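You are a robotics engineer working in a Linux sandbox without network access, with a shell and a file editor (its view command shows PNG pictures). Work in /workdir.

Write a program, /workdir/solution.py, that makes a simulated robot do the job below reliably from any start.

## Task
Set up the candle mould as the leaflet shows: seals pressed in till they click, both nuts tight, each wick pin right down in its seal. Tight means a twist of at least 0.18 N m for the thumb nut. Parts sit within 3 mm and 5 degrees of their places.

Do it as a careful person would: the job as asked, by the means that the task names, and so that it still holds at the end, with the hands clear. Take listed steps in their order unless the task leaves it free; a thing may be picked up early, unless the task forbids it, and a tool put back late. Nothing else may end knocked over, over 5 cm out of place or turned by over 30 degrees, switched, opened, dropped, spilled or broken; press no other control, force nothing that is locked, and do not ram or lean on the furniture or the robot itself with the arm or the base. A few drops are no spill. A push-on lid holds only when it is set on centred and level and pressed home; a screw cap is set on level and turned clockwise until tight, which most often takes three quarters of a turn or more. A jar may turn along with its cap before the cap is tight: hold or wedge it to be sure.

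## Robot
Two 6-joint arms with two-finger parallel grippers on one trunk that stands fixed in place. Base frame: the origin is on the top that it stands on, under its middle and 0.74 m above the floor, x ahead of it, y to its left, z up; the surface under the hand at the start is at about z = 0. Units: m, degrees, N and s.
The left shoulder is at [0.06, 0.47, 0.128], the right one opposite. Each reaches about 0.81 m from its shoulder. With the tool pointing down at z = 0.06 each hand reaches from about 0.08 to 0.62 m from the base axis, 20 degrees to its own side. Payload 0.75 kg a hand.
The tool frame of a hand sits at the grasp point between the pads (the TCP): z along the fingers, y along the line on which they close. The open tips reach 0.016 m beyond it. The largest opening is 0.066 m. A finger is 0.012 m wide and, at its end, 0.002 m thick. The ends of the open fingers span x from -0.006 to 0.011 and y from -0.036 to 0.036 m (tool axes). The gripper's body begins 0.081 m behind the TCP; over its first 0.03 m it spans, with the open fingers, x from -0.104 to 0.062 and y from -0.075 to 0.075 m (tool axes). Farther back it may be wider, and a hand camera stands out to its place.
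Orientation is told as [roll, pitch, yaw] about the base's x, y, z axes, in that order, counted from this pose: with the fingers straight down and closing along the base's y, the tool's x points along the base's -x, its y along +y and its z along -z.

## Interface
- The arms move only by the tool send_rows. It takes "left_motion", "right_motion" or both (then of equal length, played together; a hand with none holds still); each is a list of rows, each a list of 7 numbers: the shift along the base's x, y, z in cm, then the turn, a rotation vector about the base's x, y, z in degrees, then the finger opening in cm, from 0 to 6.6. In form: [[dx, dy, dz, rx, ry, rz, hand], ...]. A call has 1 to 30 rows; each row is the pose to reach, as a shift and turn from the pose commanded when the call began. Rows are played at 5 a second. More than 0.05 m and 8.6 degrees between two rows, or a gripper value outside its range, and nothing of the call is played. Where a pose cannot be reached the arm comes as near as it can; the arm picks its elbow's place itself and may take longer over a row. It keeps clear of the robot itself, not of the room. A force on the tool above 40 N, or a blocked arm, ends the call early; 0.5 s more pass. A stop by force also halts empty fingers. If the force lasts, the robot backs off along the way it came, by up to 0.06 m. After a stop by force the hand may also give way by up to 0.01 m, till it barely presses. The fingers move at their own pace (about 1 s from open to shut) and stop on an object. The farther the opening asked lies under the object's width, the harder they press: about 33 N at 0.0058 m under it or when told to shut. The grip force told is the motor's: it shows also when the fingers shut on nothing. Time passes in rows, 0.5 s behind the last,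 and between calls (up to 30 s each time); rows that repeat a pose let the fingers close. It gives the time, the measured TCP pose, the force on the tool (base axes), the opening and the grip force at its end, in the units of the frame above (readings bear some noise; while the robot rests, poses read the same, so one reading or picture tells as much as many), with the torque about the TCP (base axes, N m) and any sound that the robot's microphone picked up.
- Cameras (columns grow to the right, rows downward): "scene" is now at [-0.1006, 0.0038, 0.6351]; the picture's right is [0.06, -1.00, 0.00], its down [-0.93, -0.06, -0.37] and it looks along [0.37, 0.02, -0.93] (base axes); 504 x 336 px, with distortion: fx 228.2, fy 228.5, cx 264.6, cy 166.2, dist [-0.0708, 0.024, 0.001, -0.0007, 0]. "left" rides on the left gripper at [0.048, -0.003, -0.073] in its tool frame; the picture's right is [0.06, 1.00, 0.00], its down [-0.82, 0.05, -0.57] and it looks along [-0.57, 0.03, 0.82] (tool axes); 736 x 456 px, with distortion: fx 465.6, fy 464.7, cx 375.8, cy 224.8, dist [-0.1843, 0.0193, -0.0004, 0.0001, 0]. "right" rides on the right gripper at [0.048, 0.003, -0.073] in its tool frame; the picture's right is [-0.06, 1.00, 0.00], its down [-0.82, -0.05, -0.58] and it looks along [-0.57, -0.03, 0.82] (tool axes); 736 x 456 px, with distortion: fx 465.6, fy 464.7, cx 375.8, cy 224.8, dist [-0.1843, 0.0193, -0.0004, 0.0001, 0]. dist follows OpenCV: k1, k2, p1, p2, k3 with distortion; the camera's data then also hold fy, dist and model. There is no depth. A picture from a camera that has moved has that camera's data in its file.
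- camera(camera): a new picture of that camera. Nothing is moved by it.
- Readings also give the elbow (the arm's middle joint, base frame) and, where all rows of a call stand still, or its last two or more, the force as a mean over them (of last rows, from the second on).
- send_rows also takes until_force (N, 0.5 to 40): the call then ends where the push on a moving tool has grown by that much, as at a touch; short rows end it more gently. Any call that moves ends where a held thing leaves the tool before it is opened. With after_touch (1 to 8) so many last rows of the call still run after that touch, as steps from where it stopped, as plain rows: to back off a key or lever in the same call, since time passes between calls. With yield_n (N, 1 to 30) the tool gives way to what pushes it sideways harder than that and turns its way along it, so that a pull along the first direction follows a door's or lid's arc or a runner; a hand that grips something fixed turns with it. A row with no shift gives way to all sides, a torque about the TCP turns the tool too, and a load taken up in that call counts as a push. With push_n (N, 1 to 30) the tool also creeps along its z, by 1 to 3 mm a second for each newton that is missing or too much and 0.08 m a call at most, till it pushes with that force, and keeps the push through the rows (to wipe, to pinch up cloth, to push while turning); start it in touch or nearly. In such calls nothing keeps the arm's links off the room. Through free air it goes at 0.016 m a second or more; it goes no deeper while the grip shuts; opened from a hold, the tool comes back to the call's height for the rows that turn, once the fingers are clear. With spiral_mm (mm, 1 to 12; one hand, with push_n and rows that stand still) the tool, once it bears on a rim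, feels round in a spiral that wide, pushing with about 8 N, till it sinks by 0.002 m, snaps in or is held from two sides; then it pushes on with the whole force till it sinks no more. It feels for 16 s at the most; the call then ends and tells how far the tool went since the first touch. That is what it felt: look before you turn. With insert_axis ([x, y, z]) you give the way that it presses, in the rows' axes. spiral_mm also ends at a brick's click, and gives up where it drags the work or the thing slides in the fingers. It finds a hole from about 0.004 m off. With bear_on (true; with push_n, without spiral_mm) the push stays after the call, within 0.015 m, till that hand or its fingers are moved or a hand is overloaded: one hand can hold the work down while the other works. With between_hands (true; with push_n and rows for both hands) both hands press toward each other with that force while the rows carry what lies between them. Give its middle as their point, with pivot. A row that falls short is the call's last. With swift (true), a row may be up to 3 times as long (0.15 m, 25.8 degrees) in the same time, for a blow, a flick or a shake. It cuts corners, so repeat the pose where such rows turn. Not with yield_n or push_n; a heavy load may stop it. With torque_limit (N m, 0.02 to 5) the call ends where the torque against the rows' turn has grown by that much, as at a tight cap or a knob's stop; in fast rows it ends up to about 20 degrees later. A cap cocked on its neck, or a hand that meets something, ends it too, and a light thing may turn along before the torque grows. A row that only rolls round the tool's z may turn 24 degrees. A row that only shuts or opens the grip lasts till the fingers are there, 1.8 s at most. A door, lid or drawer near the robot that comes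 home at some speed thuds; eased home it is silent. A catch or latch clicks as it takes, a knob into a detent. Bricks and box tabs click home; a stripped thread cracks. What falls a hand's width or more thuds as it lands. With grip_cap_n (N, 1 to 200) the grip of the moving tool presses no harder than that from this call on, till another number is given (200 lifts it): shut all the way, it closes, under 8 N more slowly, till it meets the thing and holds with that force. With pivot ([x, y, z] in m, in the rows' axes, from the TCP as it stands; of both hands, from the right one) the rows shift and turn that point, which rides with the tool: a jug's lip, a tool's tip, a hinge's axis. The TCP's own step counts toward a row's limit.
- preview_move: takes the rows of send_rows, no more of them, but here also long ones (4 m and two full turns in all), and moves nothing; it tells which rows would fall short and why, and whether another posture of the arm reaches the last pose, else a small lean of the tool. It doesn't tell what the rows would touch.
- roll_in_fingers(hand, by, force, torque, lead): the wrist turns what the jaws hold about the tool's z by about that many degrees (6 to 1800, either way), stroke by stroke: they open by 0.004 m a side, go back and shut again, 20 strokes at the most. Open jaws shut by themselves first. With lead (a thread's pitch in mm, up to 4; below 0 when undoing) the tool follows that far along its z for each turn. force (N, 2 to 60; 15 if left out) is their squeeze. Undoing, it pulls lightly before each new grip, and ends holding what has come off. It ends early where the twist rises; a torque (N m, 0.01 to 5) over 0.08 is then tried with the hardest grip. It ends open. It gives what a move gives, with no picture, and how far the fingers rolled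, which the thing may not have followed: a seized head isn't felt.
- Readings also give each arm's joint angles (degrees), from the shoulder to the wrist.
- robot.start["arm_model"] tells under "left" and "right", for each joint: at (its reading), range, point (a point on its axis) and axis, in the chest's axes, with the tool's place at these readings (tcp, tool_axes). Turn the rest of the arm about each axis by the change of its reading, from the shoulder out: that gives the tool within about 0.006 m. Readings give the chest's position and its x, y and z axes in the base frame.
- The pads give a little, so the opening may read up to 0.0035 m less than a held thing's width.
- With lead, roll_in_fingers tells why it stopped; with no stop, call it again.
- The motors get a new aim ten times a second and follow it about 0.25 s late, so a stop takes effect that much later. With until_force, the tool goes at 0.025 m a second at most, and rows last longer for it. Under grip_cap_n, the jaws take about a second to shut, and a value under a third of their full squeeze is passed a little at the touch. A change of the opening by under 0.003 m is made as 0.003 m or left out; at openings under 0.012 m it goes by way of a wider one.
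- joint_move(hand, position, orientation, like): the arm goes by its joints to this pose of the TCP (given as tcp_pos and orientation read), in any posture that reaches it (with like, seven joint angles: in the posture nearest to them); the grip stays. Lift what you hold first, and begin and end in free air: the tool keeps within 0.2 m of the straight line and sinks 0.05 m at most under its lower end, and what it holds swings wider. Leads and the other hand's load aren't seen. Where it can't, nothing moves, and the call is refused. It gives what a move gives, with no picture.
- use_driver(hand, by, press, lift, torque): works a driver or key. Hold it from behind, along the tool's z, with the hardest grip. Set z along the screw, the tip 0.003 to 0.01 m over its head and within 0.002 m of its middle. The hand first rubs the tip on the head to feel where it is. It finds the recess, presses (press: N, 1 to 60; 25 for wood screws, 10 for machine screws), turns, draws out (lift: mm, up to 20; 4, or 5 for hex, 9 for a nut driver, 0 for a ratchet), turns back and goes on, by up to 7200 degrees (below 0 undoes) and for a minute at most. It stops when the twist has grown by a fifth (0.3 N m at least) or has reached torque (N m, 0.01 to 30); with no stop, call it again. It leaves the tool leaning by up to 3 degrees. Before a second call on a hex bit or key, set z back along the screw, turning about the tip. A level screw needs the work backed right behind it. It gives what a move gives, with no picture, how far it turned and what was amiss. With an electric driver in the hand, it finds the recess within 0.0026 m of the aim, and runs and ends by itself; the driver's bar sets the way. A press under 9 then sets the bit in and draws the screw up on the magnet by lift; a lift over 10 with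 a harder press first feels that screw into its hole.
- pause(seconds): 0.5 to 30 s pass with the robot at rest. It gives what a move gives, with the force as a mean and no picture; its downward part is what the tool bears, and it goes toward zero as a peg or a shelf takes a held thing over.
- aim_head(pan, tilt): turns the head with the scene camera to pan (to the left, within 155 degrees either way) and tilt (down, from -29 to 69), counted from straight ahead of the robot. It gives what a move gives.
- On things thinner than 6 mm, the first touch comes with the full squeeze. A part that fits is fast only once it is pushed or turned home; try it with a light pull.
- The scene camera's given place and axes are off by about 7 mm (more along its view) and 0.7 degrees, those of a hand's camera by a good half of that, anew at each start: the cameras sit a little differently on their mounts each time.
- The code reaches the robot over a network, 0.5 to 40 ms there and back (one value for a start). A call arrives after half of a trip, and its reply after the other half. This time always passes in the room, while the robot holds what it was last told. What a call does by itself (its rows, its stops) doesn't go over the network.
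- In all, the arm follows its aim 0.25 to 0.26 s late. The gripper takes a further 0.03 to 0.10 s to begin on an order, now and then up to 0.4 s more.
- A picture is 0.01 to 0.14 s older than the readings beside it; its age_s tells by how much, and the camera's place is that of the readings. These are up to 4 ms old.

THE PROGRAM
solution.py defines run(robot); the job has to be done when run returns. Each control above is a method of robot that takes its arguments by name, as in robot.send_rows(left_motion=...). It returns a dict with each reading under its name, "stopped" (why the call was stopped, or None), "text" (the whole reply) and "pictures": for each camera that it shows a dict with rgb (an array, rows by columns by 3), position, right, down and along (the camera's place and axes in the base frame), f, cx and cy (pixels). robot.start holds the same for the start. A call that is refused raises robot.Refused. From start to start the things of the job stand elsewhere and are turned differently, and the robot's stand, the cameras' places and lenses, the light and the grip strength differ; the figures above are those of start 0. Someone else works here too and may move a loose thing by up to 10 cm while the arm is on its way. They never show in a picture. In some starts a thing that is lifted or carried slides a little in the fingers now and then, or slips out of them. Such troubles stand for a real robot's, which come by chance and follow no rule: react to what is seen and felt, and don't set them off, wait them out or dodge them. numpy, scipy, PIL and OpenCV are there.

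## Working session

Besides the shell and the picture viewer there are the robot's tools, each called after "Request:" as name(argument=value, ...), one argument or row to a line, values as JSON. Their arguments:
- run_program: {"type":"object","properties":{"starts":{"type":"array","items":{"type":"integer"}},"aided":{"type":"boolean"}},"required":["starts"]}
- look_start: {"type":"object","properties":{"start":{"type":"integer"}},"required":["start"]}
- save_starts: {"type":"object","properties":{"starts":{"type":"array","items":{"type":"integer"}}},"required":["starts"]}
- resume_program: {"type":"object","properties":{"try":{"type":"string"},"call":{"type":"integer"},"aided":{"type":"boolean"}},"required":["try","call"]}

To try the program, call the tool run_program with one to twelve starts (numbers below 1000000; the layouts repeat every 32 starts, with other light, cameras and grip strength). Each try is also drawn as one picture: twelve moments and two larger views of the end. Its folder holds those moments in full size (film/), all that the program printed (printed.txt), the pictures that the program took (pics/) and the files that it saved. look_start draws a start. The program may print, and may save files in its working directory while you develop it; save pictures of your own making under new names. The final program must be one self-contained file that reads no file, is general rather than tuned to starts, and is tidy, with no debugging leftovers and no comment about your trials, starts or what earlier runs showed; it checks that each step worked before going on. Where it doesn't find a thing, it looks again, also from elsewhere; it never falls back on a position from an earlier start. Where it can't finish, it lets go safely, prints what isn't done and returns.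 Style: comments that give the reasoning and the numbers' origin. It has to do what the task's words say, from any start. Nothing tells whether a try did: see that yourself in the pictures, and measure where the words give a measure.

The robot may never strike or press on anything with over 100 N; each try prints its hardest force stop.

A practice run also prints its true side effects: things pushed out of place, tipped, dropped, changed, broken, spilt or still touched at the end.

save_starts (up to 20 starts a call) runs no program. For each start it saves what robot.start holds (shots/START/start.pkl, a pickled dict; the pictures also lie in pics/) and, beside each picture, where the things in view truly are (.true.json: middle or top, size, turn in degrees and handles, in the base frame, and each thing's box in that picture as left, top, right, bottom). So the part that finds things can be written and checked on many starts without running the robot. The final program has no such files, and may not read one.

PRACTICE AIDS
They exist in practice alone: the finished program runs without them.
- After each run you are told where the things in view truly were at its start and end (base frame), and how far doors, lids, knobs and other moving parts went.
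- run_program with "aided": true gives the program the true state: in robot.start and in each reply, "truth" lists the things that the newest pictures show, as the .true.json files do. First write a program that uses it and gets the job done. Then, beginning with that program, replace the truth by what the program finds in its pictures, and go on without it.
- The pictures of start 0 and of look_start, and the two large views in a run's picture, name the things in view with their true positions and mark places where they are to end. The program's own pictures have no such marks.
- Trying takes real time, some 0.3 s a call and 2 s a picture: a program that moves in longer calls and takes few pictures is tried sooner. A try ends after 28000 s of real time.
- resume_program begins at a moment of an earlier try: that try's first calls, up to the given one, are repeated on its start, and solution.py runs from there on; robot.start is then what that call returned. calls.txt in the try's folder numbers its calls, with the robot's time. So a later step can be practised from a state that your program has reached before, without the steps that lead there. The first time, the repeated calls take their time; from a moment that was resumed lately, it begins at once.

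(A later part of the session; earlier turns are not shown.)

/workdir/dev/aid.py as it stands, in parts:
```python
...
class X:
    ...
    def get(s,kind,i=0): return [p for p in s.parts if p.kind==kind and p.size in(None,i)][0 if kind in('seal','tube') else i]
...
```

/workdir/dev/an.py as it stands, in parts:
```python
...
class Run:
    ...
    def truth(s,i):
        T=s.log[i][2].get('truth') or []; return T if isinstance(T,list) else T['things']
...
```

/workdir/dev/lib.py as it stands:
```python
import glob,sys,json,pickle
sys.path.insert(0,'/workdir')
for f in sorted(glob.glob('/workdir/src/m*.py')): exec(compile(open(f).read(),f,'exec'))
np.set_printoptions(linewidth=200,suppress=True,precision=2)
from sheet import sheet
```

```bash
cd /workdir && ls runs | tail -20 && ls runs/027_start12 && cat runs/027_start12/printed.txt | head -120 && cat dev/an.py dev/s5.py dev/ds.py
```

```text
020_start4
020_start7
020_start8
021_start12
021_start3
022_start3
023_start3
024_start3
025_start1
025_start12
025_start3
025_start4
025_start7
026_start12
026_start3
027_start1
027_start12
027_start4
027_start7
028_start12
calls.txt
film
film.png
log.pkl
pics
printed.txt
solution.py
trace.txt
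large tube: the fingers did not close on the large tube
large tube: the large tube was not where it had been seen
  [473] heard pop
  [514] heard pop
  [537] heard pop
  [551] heard pop
  [561] heard pop
Stopped: the pin could not be put in. Not done: pin, pin, pin.
real 2035 cpu 122 calls 705
from lib import *
exec(open('/workdir/dev/aid.py').read().split('RISE=')[0])
class Run:
    def __init__(s,name):
        s.dir=glob.glob(f'/workdir/runs/{name}')[0]; s.log,s.notes=pickle.load(open(s.dir+'/log.pkl','rb')); s.files={}
        for cam in('scene','left','right'):
            F=sorted(glob.glob(f'{s.dir}/pics/*_{cam}.png'),key=lambda f:int(f.split('/')[-1].split('_')[0])); I=[i for i,e in enumerate(s.log) if cam in (e[2].get('pictures') or {})]
            s.files.update({(i,cam):f for i,f in zip(I,F)})
    def truth(s,i):
        T=s.log[i][2].get('truth') or []; return T if isinstance(T,list) else T['things']
    def reading(s,i):
        while 'left_tcp_pos' not in s.log[i][2]: i-=1
        return s.log[i][2]
    def picture(s,i):
        cam,p=next(iter(s.log[i][2]['pictures'].items())); return cam,{**p,'rgb':cv2.imread(s.files[i,cam])[:,:,::-1].copy()}
    def view(s,i):
        cam,p=s.picture(i); n=next(n for n in s.notes if n[0]==i and n[1]=='view'); v=View(p,n[3]); v.tool=n[4]; v.cam=cam; v.i=i
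        if cam!='scene': v.opening=s.reading(i)[cam+'_opening']; hide_fingers(v,v.tool,v.opening)
        return v
    def gauge(s):
        c=[n for n in s.notes if n[1]=='calibration']
        if not c: return np.eye(4)
        for i in range(len(s.log)):
            b=[p for p in parts_from_truth(s.truth(i)) if p.kind=='base']
            if b: return c[-1][4]@inverse(b[0].pose)
        return np.eye(4)
def tw(x): return '(%s|%s)'%(' '.join('%.1f'%v for v in x[:3]/MM),' '.join('%.1f'%v for v in x[3:]/DEG))
def timeline(r,lo=0,hi=99999,skip=()):
    G=inverse(r.gauge())
    def versus(i,name,at):
        while i>0 and not r.truth(i): i-=1
        kind,size=next((v for k,v in NAMES.items() if Part(*v).name==name),(None,None))
        if kind is None: return ''
        m=apply(G@at,(0,0,Part(kind,size).height/2)); T=[t for t in r.truth(i) if NAMES.get(t['name'])==(kind,size)]
        if not T: return 'no truth'
        t=min(T,key=lambda t:norm(m-t['centre'])); return 'err %s tilt %.1f/%s'%(((m-t['centre'])/MM).round(1),tilt_of(at)/DEG,t['tilt'])
    for n in r.notes:
        i,k,a=n[0],n[1],n[2:]
        if not lo<=i<=hi or k in skip or k in('follow','offer','view'): continue
        t='%d %.0fs %s'%(i,r.reading(i)['time'],k)
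        if k=='settle': print(t,a[1],tw(a[2]))
        elif k=='calibration': print(t,' '.join('%s%.1f/%.2f'%(h[0],m,s) for h,m,s in a[0]),[(o/DEG).round(1).tolist() for o,_,_ in a[1]])
        elif k=='find': print(t,'missing',a[0],'hints',np.round(a[1],2).tolist())
        elif k=='plan': print('==',t,a[0],'cost %.1f'%a[1],*a[2:5],a[5][:3,3].round(3))
        elif k=='measure': print(t,a[0],'flip %.0f sup %.2f n %d'%a[1:4],'moved',tw(gap(a[5],a[4])),versus(i,a[0],a[4]))
        elif k=='grip': print(t,a[0],'short %.1f F %.0f'%(a[1]/MM,a[2]))
        elif k=='grasp': print(t,'sup %.2f n %d'%a[1:3],tw(a[3]),versus(i,a[0],a[4]))
        elif k=='local': print(t,'sup %.2f n %d'%a[1:3],tw(a[3]))
        elif k=='stage': print(t,'%.0f'%(a[1]/MM),tw(a[2]),a[3],r.log[i][2].get('heard',''))
        elif k=='mould': print(t,tw(a[0]),'sup %.2f n %d'%a[1:3])
        elif k=='seated': print(t,a[0],'sup %.2f n %d'%a[1:3],tw(a[3]))
        elif k=='gone': print(t,'%.2f w %.2f'%a[:2],tw(a[2]))
        elif k in('first','pull'): print(t,a[0]/MM,a[1])
        elif k=='poke': print(t,tw(a[0]),a[1])
        elif k=='wrench': print(t,'%.0f %.2f'%(a[0]/DEG,a[1]),end='; ')
        elif k=='stroke': print(t,a[0],'z %.1f turn %.0f'%(a[1]/MM,a[2]/DEG),*a[3:])
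        else: print(t,*a)
def pics(r,idx,cols=3,scale=.7,out='/workdir/v/a.png'):
    ims=[]
    for i in idx:
        cam,p=r.picture(i); im=cv2.resize((255*(p['rgb'][:,:,::-1]/255.)**.75).astype(np.uint8),(736,456)); cv2.putText(im,'%d %s'%(i,cam),(4,20),0,.7,(0,255,255),2); ims.append(im)
    sheet(ims,cols,out,scale)
if __name__=='__main__':
    r=Run(sys.argv[1]); a=[int(x) for x in sys.argv[2:4]]; timeline(r,*a,skip=sys.argv[4].split(',') if len(sys.argv)>4 else ())
from an import *
r=Run(sys.argv[1]); lo,hi=map(int,sys.argv[2:4]); names=sys.argv[4].split(','); last={}
for i in range(lo,hi+1):
    name,k,R=r.log[i]
    if 'time' not in R: continue
    h=[h for h in('left','right') if h+'_motion' in k or k.get('hand')==h or k.get('camera')==h]; h=h[0] if h else 'left'
    R2=r.reading(i); T=[]
    for j,t in enumerate(r.truth(i)):
        if any(n in t['name'] for n in names):
            s='%s:%d,%d,%d t%d y%d'%(''.join(w[0] for w in t['name'].split()[:-1])+t['name'].split()[-1][:3],*(np.array(t['centre'])*1000).round(),t['tilt'],t['yaw'])
            if last.get((j,t['name']))!=s: T.append(s)
            last[j,t['name']]=s
    print(i,name[:4],h[0],'%.1f %.1f %.1f'%tuple(np.array(R2[h+'_tcp_pos'])*1000),'F %.0f %.0f %.0f'%tuple(R2[h+'_force']),'T%.2f'%R2[h+'_torque'][2],'o%.1f'%(R2[h+'_opening']*1000),R.get('heard','').upper(),'STOP'*bool(R.get('stopped')),' | '.join(T))
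from an import *
import re,os
class FakeLink:
    def note(s,*a): pass
def q_read_of(R,h):
    return joints_for(pose(p=SHOULDER[h]),pose(Rotation.from_euler('xyz',R[h+'_orientation'],degrees=True).as_matrix()@FINGERS_DOWN,R[h+'_tcp_pos']))
def recal(r):
    """calibration of a run with the present base model -> {hand:(offset,shoulder,mount)}, base pose"""
    f=r.dir+'/recal.pkl'; cal=[n for n in r.notes if n[1]=='calibration'][-1]
    if int(r.dir.split('/')[-1][:3])>=25: return dict(zip(SHOULDER,cal[3])),cal[4]
    if os.path.exists(f): return pickle.load(open(f,'rb'))
    b=Bench.__new__(Bench); b.arms=[Arm(FakeLink(),h) for h in SHOULDER]; b.base=Part('base',None,cal[4]); A={a.hand:a for a in b.arms}
    for a,(o,s,m) in zip(b.arms,cal[3]):
        a.offset,a.shoulder=o,s
        I=[i for i,c in r.files if c==a.hand][:2]
        fit_mount(a,[({**r.log[i][2]['pictures'][a.hand],'rgb':cv2.imread(r.files[i,a.hand])[:,:,::-1].copy()},r.reading(i)[a.hand+'_opening']) for i in I]); a.mount=m
    V=[]
    for n in r.notes:
        if n[1]=='view' and n[2]!='scene' and n[0]<=cal[0]:
            v=r.view(n[0]); v.arm=A[n[2]]; v.q_read=q_read_of(r.reading(n[0]),n[2]); v.pose=v.arm.tool(v.q_read+v.arm.offset)@v.arm.mount; V.append(v)
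    b.calibrate_on(V); out={h:(a.offset,a.shoulder,a.mount) for h,a in A.items()},b.base.pose
    pickle.dump(out,open(f,'wb')); return out
def views_of(name,scene=False):
    r=Run(name); cal,B=recal(r); G=None
    for i in range(len(r.log)):
        b=[p for p in parts_from_truth(r.truth(i)) if p.kind=='base']
        if b: G=B@inverse(b[0].pose); break
    for n in r.notes:
        if n[1]!='view' or n[2]=='scene': continue
        i=n[0]; v=r.view(i); o,s,m=cal[n[2]]; v.tool=forward(s,q_read_of(r.reading(i),n[2])+o); v.pose=v.tool@m; v.run=name
        T=[t for t in r.truth(i) if t['name'] in NAMES]; P=parts_from_truth(T)[:len(T)]
        for p,t in zip(P,T):
            p.tilt=t['tilt']; p.pose[2,3]=t['centre'][2]-p.height/2 if p.pose[2,3]>.006 else p.pose[2,3]
            p.pose=G@p.pose; p.held=norm(apply(p.pose,(0,0,p.height-.01))-v.tool[:3,3])<.03 and v.opening<.06 and p.pose[2,3]>.02 and p.kind!='base'
            if not p.held and p.kind!='base' and abs(p.pose[2,3]-SEAT_Z[p.kind])<2*MM: p.placed=True; p.pose[2,3]=SEAT_Z[p.kind]
        yield v,P
def shape_fit(items,subs,iters=4):
    """items: (view, part, others, sigma). subs: {name:(text in edges_of, value in it)}"""
    src=open('/workdir/src/m5_see.py').read(); src=src[src.index('def edges_of'):src.index('def carried')]
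    D={}
    for k,(text,val) in subs.items():
        assert text in src,text
        src=src.replace(text,text.replace(val,'D["%s"]'%k,1)); D[k]=float(val)
    g=dict(globals()); g['D']=D; exec(src,g); E=g['edges_of']; keys=list(D)
    for it in range(iters):
        H=np.zeros((len(keys),)*2); gr=np.zeros(len(keys)); sups=[]; X=[]
        for item in items:
            v,p,rest,sig=item; eye=apply(inverse(p.pose),v.pose[:3,3]); at=p.pose@np.diag([1,p.squash,1,1])
            e=E(p,eye); sel=[v.shows(apply(at,r[:,:3]),rest) for c,r in e]
            ed=[(c,carried(r[m],at)) for (c,r),m in zip(e,sel) if m.any()]
            fr=pose(p=apply(p.pose,p.height*UP))
            f=Fit(v,ed,fr,sig+1e-6,np.minimum(sig,3*MM)*(1,1,1,0,0,0)*(it==0),(4,3,2,2))
            if f.count<8: continue
            uv,n,J=f.lay(); J=(J*n[:,:,None]).sum(1); M=f.motion@at
            res=((f.found-uv)*n).sum(1); K=[]
            try:
                for k in keys:
                    D[k]+=1e-5; e2=E(p,eye); D[k]-=1e-5
                    K.append(((v.project(apply(M,np.vstack([r[m] for (c,r),m in zip(e2,sel) if m.any()])[:,:3]))-uv)*n).sum(1)/1e-5)
            except IndexError: continue
            K=np.array(K).T; w=f.w*min(1,v.sharpness(p.middle())**2); A=np.c_[J,K]; HH=A.T@(A*w[:,None]); gg=A.T@(w*res); HH[:6,:6]+=np.diag((sig+1e-6)**-2); gg[:6]-=f.x/(sig+1e-6)**2
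            S=np.linalg.solve(HH[:6,:6],np.c_[HH[:6,6:],gg[:6]]); H+=HH[6:,6:]-HH[6:,:6]@S[:,:-1]; gr+=gg[6:]-HH[6:,:6]@S[:,-1]
            sups.append(f.support); X.append(f.x/sizes(1,1,1,1,1,1))
            p.pose=shifted(p.pose,f.x[:3]*(1,1,0))
        Hi=np.linalg.inv(H+np.eye(len(keys))*.05); d=Hi@gr
        for k,x in zip(keys,d): D[k]+=x
        print(' '.join('%s %.2f'%(k,D[k]) for k in keys),'| sup %.2f p10 %.2f'%(np.mean(sups),np.percentile(sups,10)),'dz %.2f'%np.mean(X,0)[2],len(sups))
    print('sd',np.sqrt(np.diag(Hi)))
def collect(runs,kind,lo,hi,held=False,most=60,placed=None):
    items=[]
    for name in runs:
        if name.startswith('020'):
            import c4; src=c4.views020(int(name[9:]))
        else: src=views_of(name)
        k=0
        for v,P in src:
            for p in P:
                if p.kind!=kind or p.held!=held or getattr(p,'tilt',0)>3 or not lo<norm(p.middle()-v.pose[:3,3])<hi or k>=most/len(runs) or placed not in(None,p.placed): continue
                rest=[o for o in P if o is not p]; best=None
                for flip in (0,) if p.round else (0,np.pi):
                    q=copy.copy(p); q.pose=p.pose@pose(about_z(flip)); e,share=edges_in(v,[q],rest)
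                    if share<(.35 if held or hi<.2 else .7): continue
                    t=0 if p.round else 2
                    f=Fit(v,e,pose(p=q.middle()),sizes(5,5,1e-3,1e-3,1e-3,t+1e-3),sizes(6,6,0,0,0,t)); q.pose=f.motion@q.pose
                    if best is None or f.support>best[0]: best=f.support,q
                if best and best[0]>.3:
                    items.append((v,best[1],rest,sizes(4,4,.5,0,0,0 if p.round else 2))); k+=1
    print(kind,len(items),'items'); return items
```

```bash
cd /workdir/dev && python3 s5.py 027_start12 455 582 nut,seal,bridge,pan,tube | cut -c1-260; python3 - <<'E'
from an import *
r=Run('027_start12')
for t in r.truth(582)[:30]: print(t)
E
```

```text
455 send l 303.7 67.4 168.7 F 5 -8 -1 T-0.02 o26.4   smtub:305,26,69 t0 y76 | mmtub:305,-23,69 t0 y-115 | lmtub:304,-80,68 t0 y-55 | ppan:304,-31,113 t1 y-90 | wbri:305,-31,132 t1 y-90 | ssea:305,26,29 t0 y-4 | msea:305,-23,29 t0 y73 | lsea:304,-80,28 t0 y-140
456 send l 303.2 66.3 168.1 F 2 -3 -3 T0.04 o26.4   smtub:304,26,69 t0 y76 | mmtub:304,-23,69 t0 y-115 | ppan:304,-31,114 t1 y-90 | wbri:305,-31,133 t1 y-90 | tnut:305,68,153 t0 y-43
457 send l 303.6 67.0 167.8 F 5 -8 -1 T0.06 o26.4   smtub:305,26,69 t0 y76 | mmtub:305,-23,69 t0 y-115 | ppan:304,-31,113 t1 y-90 | wbri:305,-31,132 t1 y-90 | tnut:305,68,152 t0 y163
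458 send l 303.6 67.1 167.9 F 7 -11 -1 T0.00 o36.0   
459 send l 302.5 69.0 169.3 F -2 3 -5 T0.01 o36.0   
460 send l 301.8 67.0 168.6 F 9 -13 4 T-0.02 o36.0   
461 send l 303.3 66.7 167.8 F 4 -9 1 T0.00 o36.0   
462 send l 303.6 66.7 167.8 F 5 -10 1 T-0.01 o26.4   tnut:305,68,152 t0 y164
463 send l 303.4 67.2 167.2 F 4 -6 0 T0.05 o26.4   tnut:305,68,151 t0 y12
464 send l 304.0 66.8 167.0 F 6 -10 -0 T0.06 o26.4   tnut:305,68,151 t0 y-142
465 send l 303.9 66.8 167.0 F 7 -10 1 T0.03 o36.4   
466 send l 302.9 67.7 167.5 F 1 -1 -4 T0.01 o36.4   
467 send l 302.5 67.2 167.8 F 1 -1 -2 T0.02 o36.4   
468 send l 304.4 67.3 166.3 F 5 -10 3 T0.04 o36.4   
469 send l 304.7 65.7 169.0 F 1 -2 -4 T0.04 o36.4   
470 send l 303.5 66.8 165.9 F 8 -12 3 T0.02 o36.4   
471 send l 303.8 66.9 165.9 F 6 -10 1 T-0.02 o26.8   
472 send l 303.7 67.1 165.5 F -3 6 -4 T0.09 o26.8   tnut:305,68,150 t0 y65
473 send l 303.7 66.8 164.9 F 6 -9 1 T0.04 o26.8 POP  tnut:305,68,150 t0 y-89
474 send l 303.7 66.8 165.0 F 4 -8 2 T0.03 o36.0   
475 send l 304.0 67.9 166.1 F -3 5 -6 T-0.03 o36.0   
476 send l 303.0 67.0 166.4 F 4 -7 2 T-0.02 o36.0   
477 send l 303.8 66.1 166.2 F -6 11 -3 T0.04 o36.0   
478 send l 303.7 66.1 165.7 F -2 5 -1 T0.05 o26.8   
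479 send l 303.3 67.3 165.1 F -6 12 -0 T0.05 o26.8   tnut:305,68,149 t0 y118
480 send l 304.2 66.6 164.6 F 0 0 2 T0.04 o26.8   ppan:304,-31,112 t1 y-90 | wbri:305,-31,131 t1 y-90 | tnut:305,68,149 t0 y-36
481 send l 304.5 65.9 165.5 F -2 5 0 T0.03 o36.0   
482 send l 304.3 66.3 165.5 F -2 3 0 T-0.02 o36.0   
483 send l 304.0 64.7 164.7 F 1 -1 2 T0.00 o36.0   
484 send l 304.0 67.0 163.5 F 2 -5 2 T0.04 o36.0   
485 send l 304.0 66.9 164.5 F -4 6 -3 T0.04 o36.0   
486 send l 304.2 66.1 165.8 F -5 10 -4 T0.03 o36.0   
487 send l 303.8 66.0 166.1 F -5 9 0 T0.02 o26.4   
488 send l 303.4 67.3 165.6 F -6 10 1 T0.10 o26.4   tnut:305,68,148 t0 y170
489 send l 304.6 66.4 165.3 F -5 6 3 T0.19 o26.4   lmtub:304,-80,68 t0 y-56 | ppan:305,-31,112 t0 y-90 | wbri:305,-30,131 t0 y-90 | lsea:304,-80,29 t0 y-140 | tnut:304,-128,147 t0 y109 | tnut:305,68,148 t0 y17
490 send l 304.6 66.5 165.3 F -3 5 -2 T0.04 o36.4   lsea:304,-80,28 t0 y-140 | tnut:304,-128,146 t0 y110
491 send l 304.9 65.9 166.7 F 0 0 2 T0.00 o36.4   
492 send l 304.5 64.9 166.6 F 0 -2 1 T-0.03 o36.4   
493 send l 303.2 66.4 162.2 F -3 4 -2 T0.00 o36.4   
494 send l 303.7 66.6 162.2 F -2 3 0 T0.01 o26.4   
495 send l 303.7 66.7 162.2 F -3 3 0 T-0.08 o26.4  STOP lmtub:304,-80,68 t0 y-55 | ppan:304,-31,112 t0 y-90 | tnut:305,68,148 t0 y12
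496 send l 303.7 66.4 162.2 F -4 4 -0 T0.12 o26.4   tnut:305,68,148 t0 y11
497 send l 303.7 66.4 162.2 F -4 5 0 T0.13 o26.4   lmtub:304,-80,68 t0 y-56 | tnut:305,68,148 t0 y9
498 send l 303.7 66.4 162.2 F -4 5 0 T0.11 o26.4   ppan:305,-31,112 t0 y-90 | tnut:305,68,148 t0 y8
499 send l 303.7 66.4 162.2 F -4 6 0 T0.16 o26.4   tnut:305,68,148 t0 y6
500 send l 303.7 66.4 162.2 F -4 4 1 T0.13 o26.4   tnut:305,68,148 t0 y5
501 send l 303.7 66.4 162.1 F 1 -4 1 T0.12 o26.4   tnut:305,68,148 t0 y2
502 send l 303.7 66.4 162.1 F -3 6 0 T0.14 o26.4   tnut:305,68,148 t0 y1
503 send l 303.8 66.4 162.1 F -4 6 0 T0.16 o26.4   tnut:304,-128,146 t0 y111 | tnut:305,68,148 t0 y-1
504 send l 303.8 66.4 162.1 F -4 6 0 T0.15 o26.4   tnut:305,68,148 t0 y-3
505 send l 303.8 66.4 162.1 F 4 -7 5 T0.15 o26.4   tnut:305,68,148 t0 y-5
506 send l 303.8 66.4 162.1 F -2 2 -1 T0.18 o26.4   tnut:305,68,148 t0 y-6
507 send l 303.8 66.4 162.1 F -4 5 -0 T0.20 o26.4   tnut:305,68,148 t0 y-8
508 send l 303.8 66.4 162.1 F -4 6 0 T0.17 o26.4   tnut:305,68,148 t0 y-10
509 send l 303.8 66.4 162.1 F -1 2 0 T0.18 o26.4   tnut:305,68,148 t0 y-12
510 send l 303.8 66.4 162.1 F -0 1 -1 T0.16 o26.4   tnut:305,68,148 t0 y-14
511 send l 303.8 66.4 162.1 F -2 1 1 T0.18 o26.4   tnut:305,68,148 t0 y-15
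512 send l 303.8 66.4 162.1 F -2 2 -1 T0.17 o26.4   tnut:305,68,148 t0 y-17
513 send l 303.8 66.4 162.1 F -2 2 -1 T0.19 o26.4   tnut:305,68,148 t0 y-19
514 send l 303.8 66.4 162.1 F -2 4 -1 T0.15 o26.4 POP  mmtub:305,-23,68 t0 y-115 | msea:305,-23,28 t0 y73 | tnut:305,68,148 t0 y-21
515 send l 303.8 66.4 162.1 F -2 2 0 T0.08 o26.4 SNAP  tnut:305,68,147 t0 y-24
516 send l 303.8 66.4 162.1 F -2 3 -1 T0.08 o26.4   tnut:305,68,148 t0 y-26
517 send l 303.9 66.4 162.1 F 1 1 -1 T0.06 o26.4   tnut:304,-128,146 t0 y112 | tnut:305,68,147 t0 y-28
518 send l 303.9 66.4 162.1 F -2 2 0 T0.06 o26.4   tnut:305,68,147 t0 y-30
519 send l 303.9 66.4 162.1 F -2 3 1 T0.09 o26.4   tnut:305,68,147 t0 y-32
520 send l 303.9 66.4 162.0 F -1 1 -1 T0.10 o26.4   tnut:305,68,147 t0 y-33
521 send l 303.8 66.3 162.0 F 1 0 0 T-0.03 o26.4   ppan:304,-31,112 t0 y-90
522 send l 303.8 66.3 162.0 F 0 -0 -0 T0.00 o36.4   
523 send l 304.9 66.7 160.9 F 2 -3 1 T-0.03 o36.4   
524 send l 303.5 65.3 171.2 F 9 -13 3 T0.00 o36.4   
525 send l 304.8 66.0 170.4 F 2 -2 4 T0.03 o36.4   
526 send l 303.7 65.3 168.8 F 3 -4 4 T0.03 o36.4   
527 send l 304.0 65.4 168.7 F -3 4 -0 T0.02 o26.4   
528 send l 302.3 65.4 168.3 F 1 -2 1 T-0.15 o26.4  STOP tnut:305,68,147 t0 y-92
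529 send l 302.3 65.3 168.2 F -2 2 0 T0.11 o26.4   
530 send l 302.2 65.4 168.2 F -4 6 -1 T0.16 o26.4   tnut:305,68,147 t0 y-93
531 send l 302.2 65.5 168.1 F -1 1 -0 T0.20 o26.4   ppan:305,-31,112 t0 y-90 | tnut:304,-128,146 t0 y113 | tnut:305,68,147 t0 y-95
532 send l 302.2 65.5 168.1 F -2 5 -4 T0.23 o26.4   ppan:304,-31,112 t0 y-90 | tnut:305,68,147 t0 y-97
533 send l 302.1 65.6 168.1 F -1 0 1 T0.16 o26.4   ppan:305,-31,112 t0 y-90 | tnut:305,68,147 t0 y-99
534 send l 302.1 65.7 168.1 F -0 -1 0 T0.22 o26.4   ppan:304,-31,112 t0 y-90 | tnut:305,68,147 t0 y-101
535 send l 302.2 65.8 168.1 F 2 -4 3 T0.14 o26.4   ppan:305,-31,112 t0 y-90 | tnut:305,68,147 t0 y-103
536 send l 302.1 65.8 168.1 F -2 1 4 T0.17 o26.4 SNAP  tnut:304,-128,147 t0 y113 | tnut:305,68,147 t0 y-105
537 send l 302.1 65.9 168.0 F -1 1 0 T0.17 o26.4 POP  lsea:304,-80,28 t0 y-141 | tnut:304,-128,146 t0 y113 | tnut:305,68,147 t0 y-106
538 send l 302.1 65.9 167.9 F 6 -10 8 T0.17 o26.4   tnut:305,68,147 t0 y-108
539 send l 302.1 66.0 168.1 F -6 7 -2 T0.20 o26.4   tnut:305,68,147 t0 y-110
540 send l 302.1 66.1 168.1 F -1 0 0 T0.20 o26.4   tnut:305,68,147 t0 y-112
541 send l 302.1 66.2 168.1 F -4 4 -1 T0.20 o26.4   tnut:304,-128,146 t0 y114 | tnut:305,68,147 t0 y-114
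542 send l 302.1 66.2 168.0 F -4 8 -1 T0.21 o26.4   tnut:305,68,147 t0 y-116
543 send l 302.1 66.3 168.0 F 3 -4 5 T0.23 o26.4   tnut:305,68,147 t0 y-118
544 send l 302.1 66.4 168.0 F -4 8 -0 T0.19 o26.4   tnut:305,68,147 t0 y-119
545 send l 302.2 66.5 168.0 F -5 8 -1 T0.19 o26.4   tnut:305,68,147 t0 y-122
546 send l 302.2 66.5 168.0 F 1 -3 2 T0.17 o26.4   tnut:305,68,147 t0 y-123
547 send l 302.2 66.8 167.8 F 0 -2 2 T0.21 o26.4   tnut:305,68,147 t0 y-125
548 send l 302.2 66.9 167.8 F 1 -1 2 T0.24 o26.4   tnut:305,68,147 t0 y-127
549 send l 302.2 67.0 167.8 F -4 6 -0 T0.22 o26.4   tnut:305,68,147 t0 y-129
550 send l 302.2 67.0 167.8 F -5 8 1 T0.28 o26.4 SNAP  tnut:304,-128,147 t0 y114 | tnut:305,68,147 t0 y-131
551 send l 302.2 67.1 167.7 F 2 -3 4 T0.22 o26.4 POP  tnut:304,-128,146 t0 y114 | tnut:305,68,147 t0 y-133
552 send l 302.3 67.2 167.7 F -5 7 0 T0.25 o26.4   tnut:305,68,147 t0 y-135
553 send l 302.3 67.2 167.7 F -7 11 -4 T0.24 o26.4   tnut:304,-128,146 t0 y115 | tnut:305,68,147 t0 y-137
554 send l 302.2 67.2 167.7 F -1 3 0 T-0.02 o26.4   tnut:305,68,147 t0 y-136
555 send l 301.6 66.2 167.7 F 2 -2 1 T-0.02 o36.4   
556 send l 303.1 67.0 169.4 F -7 11 -4 T-0.01 o36.4   
557 send l 306.2 67.2 165.8 F 4 -7 5 T0.02 o36.4   
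558 send l 306.1 67.1 165.8 F -1 -1 -1 T-0.01 o36.4   
559 send l 306.0 67.1 165.8 F 2 -2 1 T0.02 o36.4   
560 send l 303.7 65.9 165.9 F 2 -2 2 T-0.02 o26.4   
561 send l 303.5 64.9 165.6 F -1 3 0 T-0.18 o26.4 POP STOP smtub:305,26,68 t0 y76 | ppan:304,-31,112 t0 y-90 | ssea:305,26,28 t0 y-4 | tnut:305,68,147 t0 y-135
562 send l 303.5 64.9 165.6 F -1 0 0 T0.12 o26.4 SNAP  
563 send l 303.5 64.9 165.6 F 2 -2 3 T0.12 o26.4   tnut:305,68,147 t0 y-137
564 send l 303.4 64.9 165.6 F -2 4 0 T0.15 o26.4   ppan:305,-31,112 t0 y-90 | tnut:305,68,147 t0 y-139
565 send l 303.4 64.9 165.6 F -0 -2 1 T0.21 o26.4   tnut:305,68,147 t0 y-140
566 send l 303.3 64.9 165.6 F 2 -5 0 T0.19 o26.4   tnut:305,68,147 t0 y-142
567 send l 303.3 64.9 165.6 F -4 4 -0 T0.20 o26.4   tnut:305,68,147 t0 y-144
568 send l 303.2 64.9 165.6 F 2 -3 -1 T0.20 o26.4   tnut:305,68,147 t0 y-146
569 send l 303.2 64.9 165.6 F -3 4 0 T0.19 o26.4   tnut:305,68,147 t0 y-148
570 send l 303.1 64.9 165.6 F 1 -3 1 T0.29 o26.4   tnut:304,-128,146 t0 y116 | tnut:305,68,147 t0 y-149
571 send l 303.2 64.9 165.6 F 1 -4 2 T0.39 o26.4   
572 send l 303.1 64.9 165.6 F 1 -3 -1 T-0.08 o26.4   
573 send l 303.2 64.9 165.6 F -2 4 -2 T0.01 o36.0   
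574 send l 304.1 63.2 183.4 F 2 -4 -5 T0.03 o36.0   
575 send l 302.6 470.5 330.0 F 8 0 5 T0.01 o36.0   apan:385,-560,44 t2 y0
576 send r 213.3 -84.2 281.1 F -4 -8 -3 T0.03 o66.0   
578 send r 310.0 -460.2 328.9 F 9 1 5 T-0.07 o66.0   
{'name': 'small mould tube', 'centre': [0.305, 0.026, 0.068], 'size': [0.032, 0.032, 0.075], 'yaw': 76.0, 'tilt': 0, 'foot_top_z': [0.031, 0.106]}
{'name': 'medium mould tube', 'centre': [0.305, -0.023, 0.068], 'size': [0.04, 0.04, 0.075], 'yaw': -115.0, 'tilt': 0, 'foot_top_z': [0.031, 0.106]}
{'name': 'large mould tube', 'centre': [0.304, -0.08, 0.068], 'size': [0.048, 0.048, 0.075], 'yaw': -56.0, 'tilt': 0, 'foot_top_z': [0.03, 0.106]}
{'name': 'pouring pan', 'centre': [0.305, -0.031, 0.112], 'size': [0.222, 0.058, 0.022], 'yaw': -90.0, 'tilt': 0, 'foot_top_z': [0.1, 0.123]}
{'name': 'wick bridge', 'centre': [0.305, -0.03, 0.131], 'size': [0.222, 0.018, 0.016], 'yaw': -90.0, 'tilt': 0, 'foot_top_z': [0.122, 0.139]}
{'name': 'wick pin', 'centre': [0.436, 0.285, 0.072], 'size': [0.014, 0.014, 0.133], 'yaw': -90.0, 'tilt': 1, 'foot_top_z': [0.005, 0.138]}
{'name': 'wick pin', 'centre': [0.436, 0.24, 0.072], 'size': [0.014, 0.014, 0.133], 'yaw': -90.0, 'tilt': 1, 'foot_top_z': [0.005, 0.138]}
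{'name': 'wick pin', 'centre': [0.436, 0.195, 0.072], 'size': [0.014, 0.014, 0.133], 'yaw': -90.0, 'tilt': 1, 'foot_top_z': [0.005, 0.138]}
{'name': 'small seal', 'centre': [0.305, 0.026, 0.028], 'size': [0.034, 0.034, 0.027], 'yaw': -4.0, 'tilt': 0, 'foot_top_z': [0.015, 0.042]}
{'name': 'medium seal', 'centre': [0.305, -0.023, 0.028], 'size': [0.042, 0.042, 0.027], 'yaw': 73.0, 'tilt': 0, 'foot_top_z': [0.015, 0.042]}
{'name': 'large seal', 'centre': [0.304, -0.08, 0.028], 'size': [0.05, 0.05, 0.027], 'yaw': -141.0, 'tilt': 0, 'foot_top_z': [0.015, 0.042]}
{'name': 'thumb nut', 'centre': [0.304, -0.128, 0.146], 'size': [0.028, 0.028, 0.016], 'yaw': 116.0, 'tilt': 0, 'foot_top_z': [0.138, 0.154]}
{'name': 'thumb nut', 'centre': [0.305, 0.068, 0.147], 'size': [0.028, 0.028, 0.016], 'yaw': -149.0, 'tilt': 0, 'foot_top_z': [0.139, 0.155]}
{'name': 'grooved post', 'centre': [0.255, -0.561, 0.055], 'size': [0.016, 0.016, 0.1], 'yaw': 90.0, 'tilt': 0, 'foot_top_z': [0.005, 0.105]}
{'name': 'amber pane', 'centre': [0.385, -0.56, 0.044], 'size': [0.071, 0.003, 0.078], 'yaw': 0.0, 'tilt': 2, 'foot_top_z': [0.005, 0.083]}
{'name': 'grooved post', 'centre': [0.255, -0.607, 0.055], 'size': [0.016, 0.016, 0.1], 'yaw': 90.0, 'tilt': 0, 'foot_top_z': [0.005, 0.105]}
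```

```bash
cd /workdir/dev && python3 s5.py 027_start12 296 454 nut,seal,bridge,pan | cut -c1-200 | awk 'length($0)>62' ; python3 - <<'E'
from an import *
r=Run('027_start12')
print([(i,e[2]['heard']) for i,e in enumerate(r.log) if e[2].get('heard')])
E
cat ../runs/028_start12/printed.txt
```

```text
296 send l 218.6 30.5 262.2 F -4 14 -6 T0.01 o66.0   ppan:305,-30,112 t0 y-90 | wbri:306,-30,131 t0 y-90 | ssea:305,26,29 t0 y-4 | msea:305,-23,29 t0 y73 | lsea:305,-80,29 t0 y-140 | tnut:308,-468,308
298 send l 303.2 472.8 322.2 F 8 -0 5 T0.01 o66.0   tnut:307,-468,308 t13 y-68
300 send r 299.4 -120.7 186.6 F 1 3 4 T0.00 o26.8   tnut:305,-127,172 t7 y-26
303 send r 299.7 -121.3 176.9 F 8 11 2 T-0.03 o26.8   tnut:307,-126,162 t1 y-26
304 send r 299.2 -120.2 178.6 F 1 2 -5 T0.04 o26.8   tnut:306,-125,164 t1 y-26
305 send r 300.7 -121.5 177.9 F 7 9 2 T0.02 o26.8   tnut:308,-126,163 t1 y-26
306 send r 299.4 -121.3 178.6 F -0 -0 -6 T0.05 o26.8   tnut:306,-126,163 t1 y-26
307 send r 300.1 -120.0 173.9 F -1 -2 11 T-0.02 o26.4   tnut:307,-124,159 t1 y-27
308 send r 300.2 -120.4 187.6 F 0 2 -7 T-0.02 o26.4   tnut:307,-125,173 t2 y-27
310 send r 298.1 -121.6 187.5 F 0 1 3 T0.02 o26.4   tnut:305,-126,173 t2 y-27
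312 send r 297.5 -122.8 176.7 F 8 11 2 T-0.07 o26.4   tnut:305,-127,162 t1 y-27
313 send r 297.1 -123.6 176.5 F 4 5 -3 T0.03 o26.4   tnut:304,-128,162 t1 y-27
314 send r 297.2 -123.7 178.8 F 0 2 -4 T0.05 o26.4   tnut:304,-128,164 t1 y-27
315 send r 297.5 -124.1 169.2 F 3 2 6 T0.05 o26.4   wbri:305,-30,131 t0 y-90 | tnut:305,-128,155 t0 y-28
316 send r 297.0 -125.1 164.3 F 2 2 4 T0.06 o26.8   tnut:305,-128,154 t0 y-173
326 send r 296.7 -123.2 170.1 F -7 -7 -1 T-0.03 o26.4   tnut:305,-128,154 t0 y-172
327 send r 299.0 -120.8 169.6 F -2 -3 1 T0.03 o26.4   tnut:305,-128,154 t0 y36
328 send r 298.2 -123.3 168.8 F -1 -2 0 T0.04 o26.4   tnut:305,-128,153 t0 y-118
335 send r 296.6 -122.8 169.9 F 9 10 4 T0.04 o26.8   tnut:305,-128,153 t0 y-117
336 send r 297.7 -120.8 170.1 F 5 8 -2 T0.00 o26.8   ppan:304,-30,112 t1 y-90 | wbri:304,-30,131 t1 y-90 | ssea:305,26,29 t1 y-4 | msea:305,-23,29 t1 y73 | lsea:305,-80,29 t1 y-140 | tnut:303,-128,153
337 send r 297.6 -124.1 169.4 F 6 6 1 T0.01 o26.8   ppan:305,-30,112 t0 y-90 | wbri:305,-30,131 t0 y-90 | ssea:305,26,29 t0 y-4 | msea:305,-23,29 t0 y73 | lsea:305,-80,29 t0 y-140 | tnut:304,-128,152 
342 send r 295.7 -123.1 169.8 F 4 6 -0 T0.02 o26.8   tnut:304,-128,152 t0 y-64
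343 send r 298.2 -121.2 169.4 F 4 7 -1 T0.04 o26.8   ppan:304,-30,112 t0 y-90 | lsea:304,-80,29 t0 y-140 | tnut:304,-128,151 t0 y142
344 send r 297.3 -123.9 169.1 F 6 8 1 T0.04 o26.8   ppan:305,-30,112 t0 y-90 | lsea:305,-80,29 t0 y-140 | tnut:304,-128,151 t0 y-13
351 send r 298.1 -121.4 167.9 F 6 8 0 T0.06 o26.4   ppan:304,-30,112 t0 y-90 | lsea:304,-80,29 t0 y-140 | tnut:304,-128,150 t0 y-169
352 send r 297.4 -123.7 167.2 F 2 2 0 T0.01 o26.4   ppan:305,-30,112 t0 y-90 | tnut:304,-128,150 t0 y37
358 send r 297.9 -121.9 166.9 F 4 5 1 T0.01 o26.4   tnut:304,-128,149 t0 y-113
359 send r 297.5 -122.7 166.7 F 7 10 2 T0.05 o26.4   tnut:304,-128,149 t0 y95
364 send r 297.2 -121.2 166.2 F -1 1 -5 T-0.01 o26.4   ppan:304,-30,112 t0 y-90 | wbri:304,-30,131 t0 y-90 | msea:304,-23,29 t0 y73 | tnut:303,-128,148 t0 y-56
365 send r 297.3 -123.1 165.9 F 4 6 1 T0.06 o26.4   ppan:305,-30,112 t0 y-90 | wbri:305,-30,131 t0 y-90 | msea:305,-23,29 t0 y73 | tnut:304,-128,148 t0 y155
371 send r 298.0 -122.1 164.5 F 3 4 -0 T0.01 o26.4   tnut:304,-128,147 t0 y6
372 send r 297.2 -123.0 164.4 F 0 -1 0 T0.06 o26.4   ppan:305,-31,113 t1 y-90 | wbri:305,-31,132 t1 y-90 | tnut:304,-128,147 t0 y-145
378 send r 296.7 -123.0 163.8 F -3 -3 1 T0.07 o26.8   ppan:304,-31,113 t1 y-90
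379 send r 297.6 -124.5 163.3 F 0 -1 3 T-0.05 o26.8  STOP lsea:304,-80,28 t0 y-140 | tnut:304,-128,146 t0 y120
381 send r 297.5 -124.4 163.3 F 3 2 5 T0.07 o26.8   tnut:304,-128,146 t0 y118
382 send r 297.4 -124.4 163.3 F 3 1 5 T0.10 o26.8   tnut:304,-128,146 t0 y115
383 send r 297.3 -124.4 163.3 F 3 1 6 T0.14 o26.8   ppan:305,-31,113 t1 y-90 | tnut:304,-128,146 t0 y114
384 send r 297.3 -124.4 163.3 F 3 2 6 T0.12 o26.8   tnut:304,-128,146 t0 y111
385 send r 297.1 -124.4 163.2 F -1 -4 1 T0.11 o26.8   tnut:304,-128,146 t0 y110
386 send r 297.1 -124.4 163.2 F 3 2 6 T0.35 o26.8   ppan:304,-31,113 t1 y-90 | tnut:304,-128,146 t0 y109
401 send r 539.0 -257.3 29.1 F -9 -4 1 T0.04 o26.8   tnut:536,-261,8 t0 y-36
402 send r 537.6 -257.1 73.5 F 2 1 -8 T0.02 o26.8   tnut:535,-261,52 t0 y-35
403 send r 310.0 -41.1 197.1 F -9 -14 -7 T-0.03 o26.8   tnut:319,-49,174 t1 y70
404 send r 185.8 14.0 81.8 F 1 2 5 T0.02 o26.8   tnut:197,8,58 t2 y121
406 send r 186.9 15.6 44.8 F 0 2 4 T0.02 o26.8   tnut:198,10,21 t3 y121
407 send r 186.9 14.3 41.6 F 0 1 3 T0.10 o26.8   tnut:197,9,18 t2 y122
409 send r 186.4 13.7 42.0 F -3 -9 -1 T0.04 o26.8   tnut:197,8,18 t2 y122
410 send r 187.2 14.3 31.8 F 1 3 6 T0.06 o26.8   tnut:198,8,8 t2 y121
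411 send r 185.5 14.8 33.5 F -5 -14 -1 T-0.02 o26.8   tnut:195,9,10 t3 y122
412 send r 185.5 15.9 35.4 F -4 -12 1 T0.01 o34.8   tnut:195,9,8 t0 y122
414 send r 350.6 -277.8 276.7 F 10 6 4 T0.01 o34.8   apan:385,-560,44 t2 y0
415 send r 309.8 -460.2 328.9 F 8 0 6 T0.03 o34.8   apan:385,-560,44 t2 y0
426 send l 190.5 6.6 22.0 F -1 6 1 T0.00 o26.8   tnut:194,9,8 t0 y122
427 send l 191.7 7.8 65.4 F 0 -3 -8 T0.08 o26.8   tnut:195,10,52 t0 y122
428 send l 307.6 65.0 187.0 F 10 -16 3 T0.02 o26.8   tnut:308,67,174 t0 y-149
430 send l 306.3 64.9 175.7 F 10 -16 2 T-0.03 o26.8   tnut:307,67,162 t0 y-149
431 send l 304.8 64.5 174.8 F 5 -9 -2 T0.02 o26.8   tnut:305,67,161 t0 y-149
432 send l 306.8 64.8 180.8 F 1 -3 -2 T0.05 o26.8   tnut:307,67,167 t1 y-148
433 send l 304.9 64.2 178.5 F 8 -13 3 T-0.01 o26.8   tnut:305,67,165 t0 y-148
434 send l 304.9 65.4 168.2 F -3 6 5 T-0.04 o26.8   tnut:305,68,155 t0 y-149
435 send l 302.5 67.5 167.3 F -4 6 9 T0.06 o26.8   tnut:305,68,154 t0 y57
442 send l 301.4 67.9 162.0 F 2 -5 4 T-0.04 o34.8   tnut:305,68,154 t0 y60
446 send l 304.0 66.1 171.7 F -5 9 -0 T0.00 o26.8   tnut:305,68,154 t0 y61
447 send l 303.6 67.1 170.9 F -2 2 -1 T0.04 o26.8   tnut:305,68,153 t0 y-93
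448 send l 304.3 66.3 170.7 F -3 2 0 T0.05 o26.8   tnut:305,68,153 t0 y112
[(74, 'snap'), (102, 'snap'), (127, 'snap'), (473, 'pop'), (514, 'pop'), (515, 'snap'), (536, 'snap'), (537, 'pop'), (550, 'snap'), (551, 'pop'), (561, 'pop'), (562, 'snap')]
0 T0.20 o26.4 q-134  304,-128,146 t0 y116 | 305,68,147 t0 y-149 | 305,-30,76 t0 y-90
1 T0.36 o26.4 q-133  304,-128,146 t0 y116 | 305,68,147 t0 y-149 | 305,-30,76 t0 y-90
2 T0.45 o26.4 q-131  304,-128,146 t0 y116 | 305,68,147 t0 y-149 | 305,-30,76 t0 y-90
3 T0.38 o26.4 q-129  304,-128,146 t0 y116 | 305,68,147 t0 y-149 | 305,-30,76 t0 y-90
4 T0.39 o26.4 q-127  304,-128,146 t0 y116 | 305,68,147 t0 y-149 | 305,-30,76 t0 y-90
5 T0.28 o26.4 q-124  304,-128,146 t0 y116 | 305,68,147 t0 y-149 | 305,-30,76 t0 y-90
6 T0.13 o26.0 q-121  304,-128,146 t0 y116 | 305,68,147 t0 y-149 | 305,-30,76 t0 y-90
7 T0.08 o25.6 q-119  304,-128,146 t0 y116 | 305,68,147 t0 y-149 | 305,-30,76 t0 y-90
8 T0.16 o25.6 q-118  304,-128,146 t0 y116 | 305,68,147 t0 y-149 | 305,-30,76 t0 y-90
9 T0.18 o25.2 q-116  304,-128,147 t0 y116 | 305,68,147 t0 y-149 | 305,-30,76 t0 y-90
10 T0.28 o25.2 q-114  304,-128,146 t0 y116 | 305,68,147 t0 y-149 | 305,-30,76 t0 y-90
11 T0.32 o25.2 q-112 snap 304,-128,146 t0 y116 | 305,68,147 t0 y-149 | 305,-30,76 t0 y-90
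  [14] heard pop
  [15] it has come off its thread and is still held
{'stopped': 'it has come off its thread and is still held', 'time': 1021.8, 'head pan, tilt': [0.0, 58.0], 'fingers rolled': 0.0, 'strokes': 1}
rif T-0.02 o0.0 q-113  304,-128,146 t0 y117 | 305,68,147 t0 y-149 | 305,-30,76 t0 y-90
  [16] the jaws are shut, and hold nothing
{'stopped': 'the jaws are shut, and hold nothing', 'time': 1023.9, 'head pan, tilt': [0.0, 58.0], 'fingers rolled': 0.0, 'strokes': 0}
rif T-0.03 o0.0 q-113  304,-128,146 t0 y117 | 305,68,147 t0 y-149 | 305,-30,76 t0 y-90
real 68 cpu 2 calls 17
```

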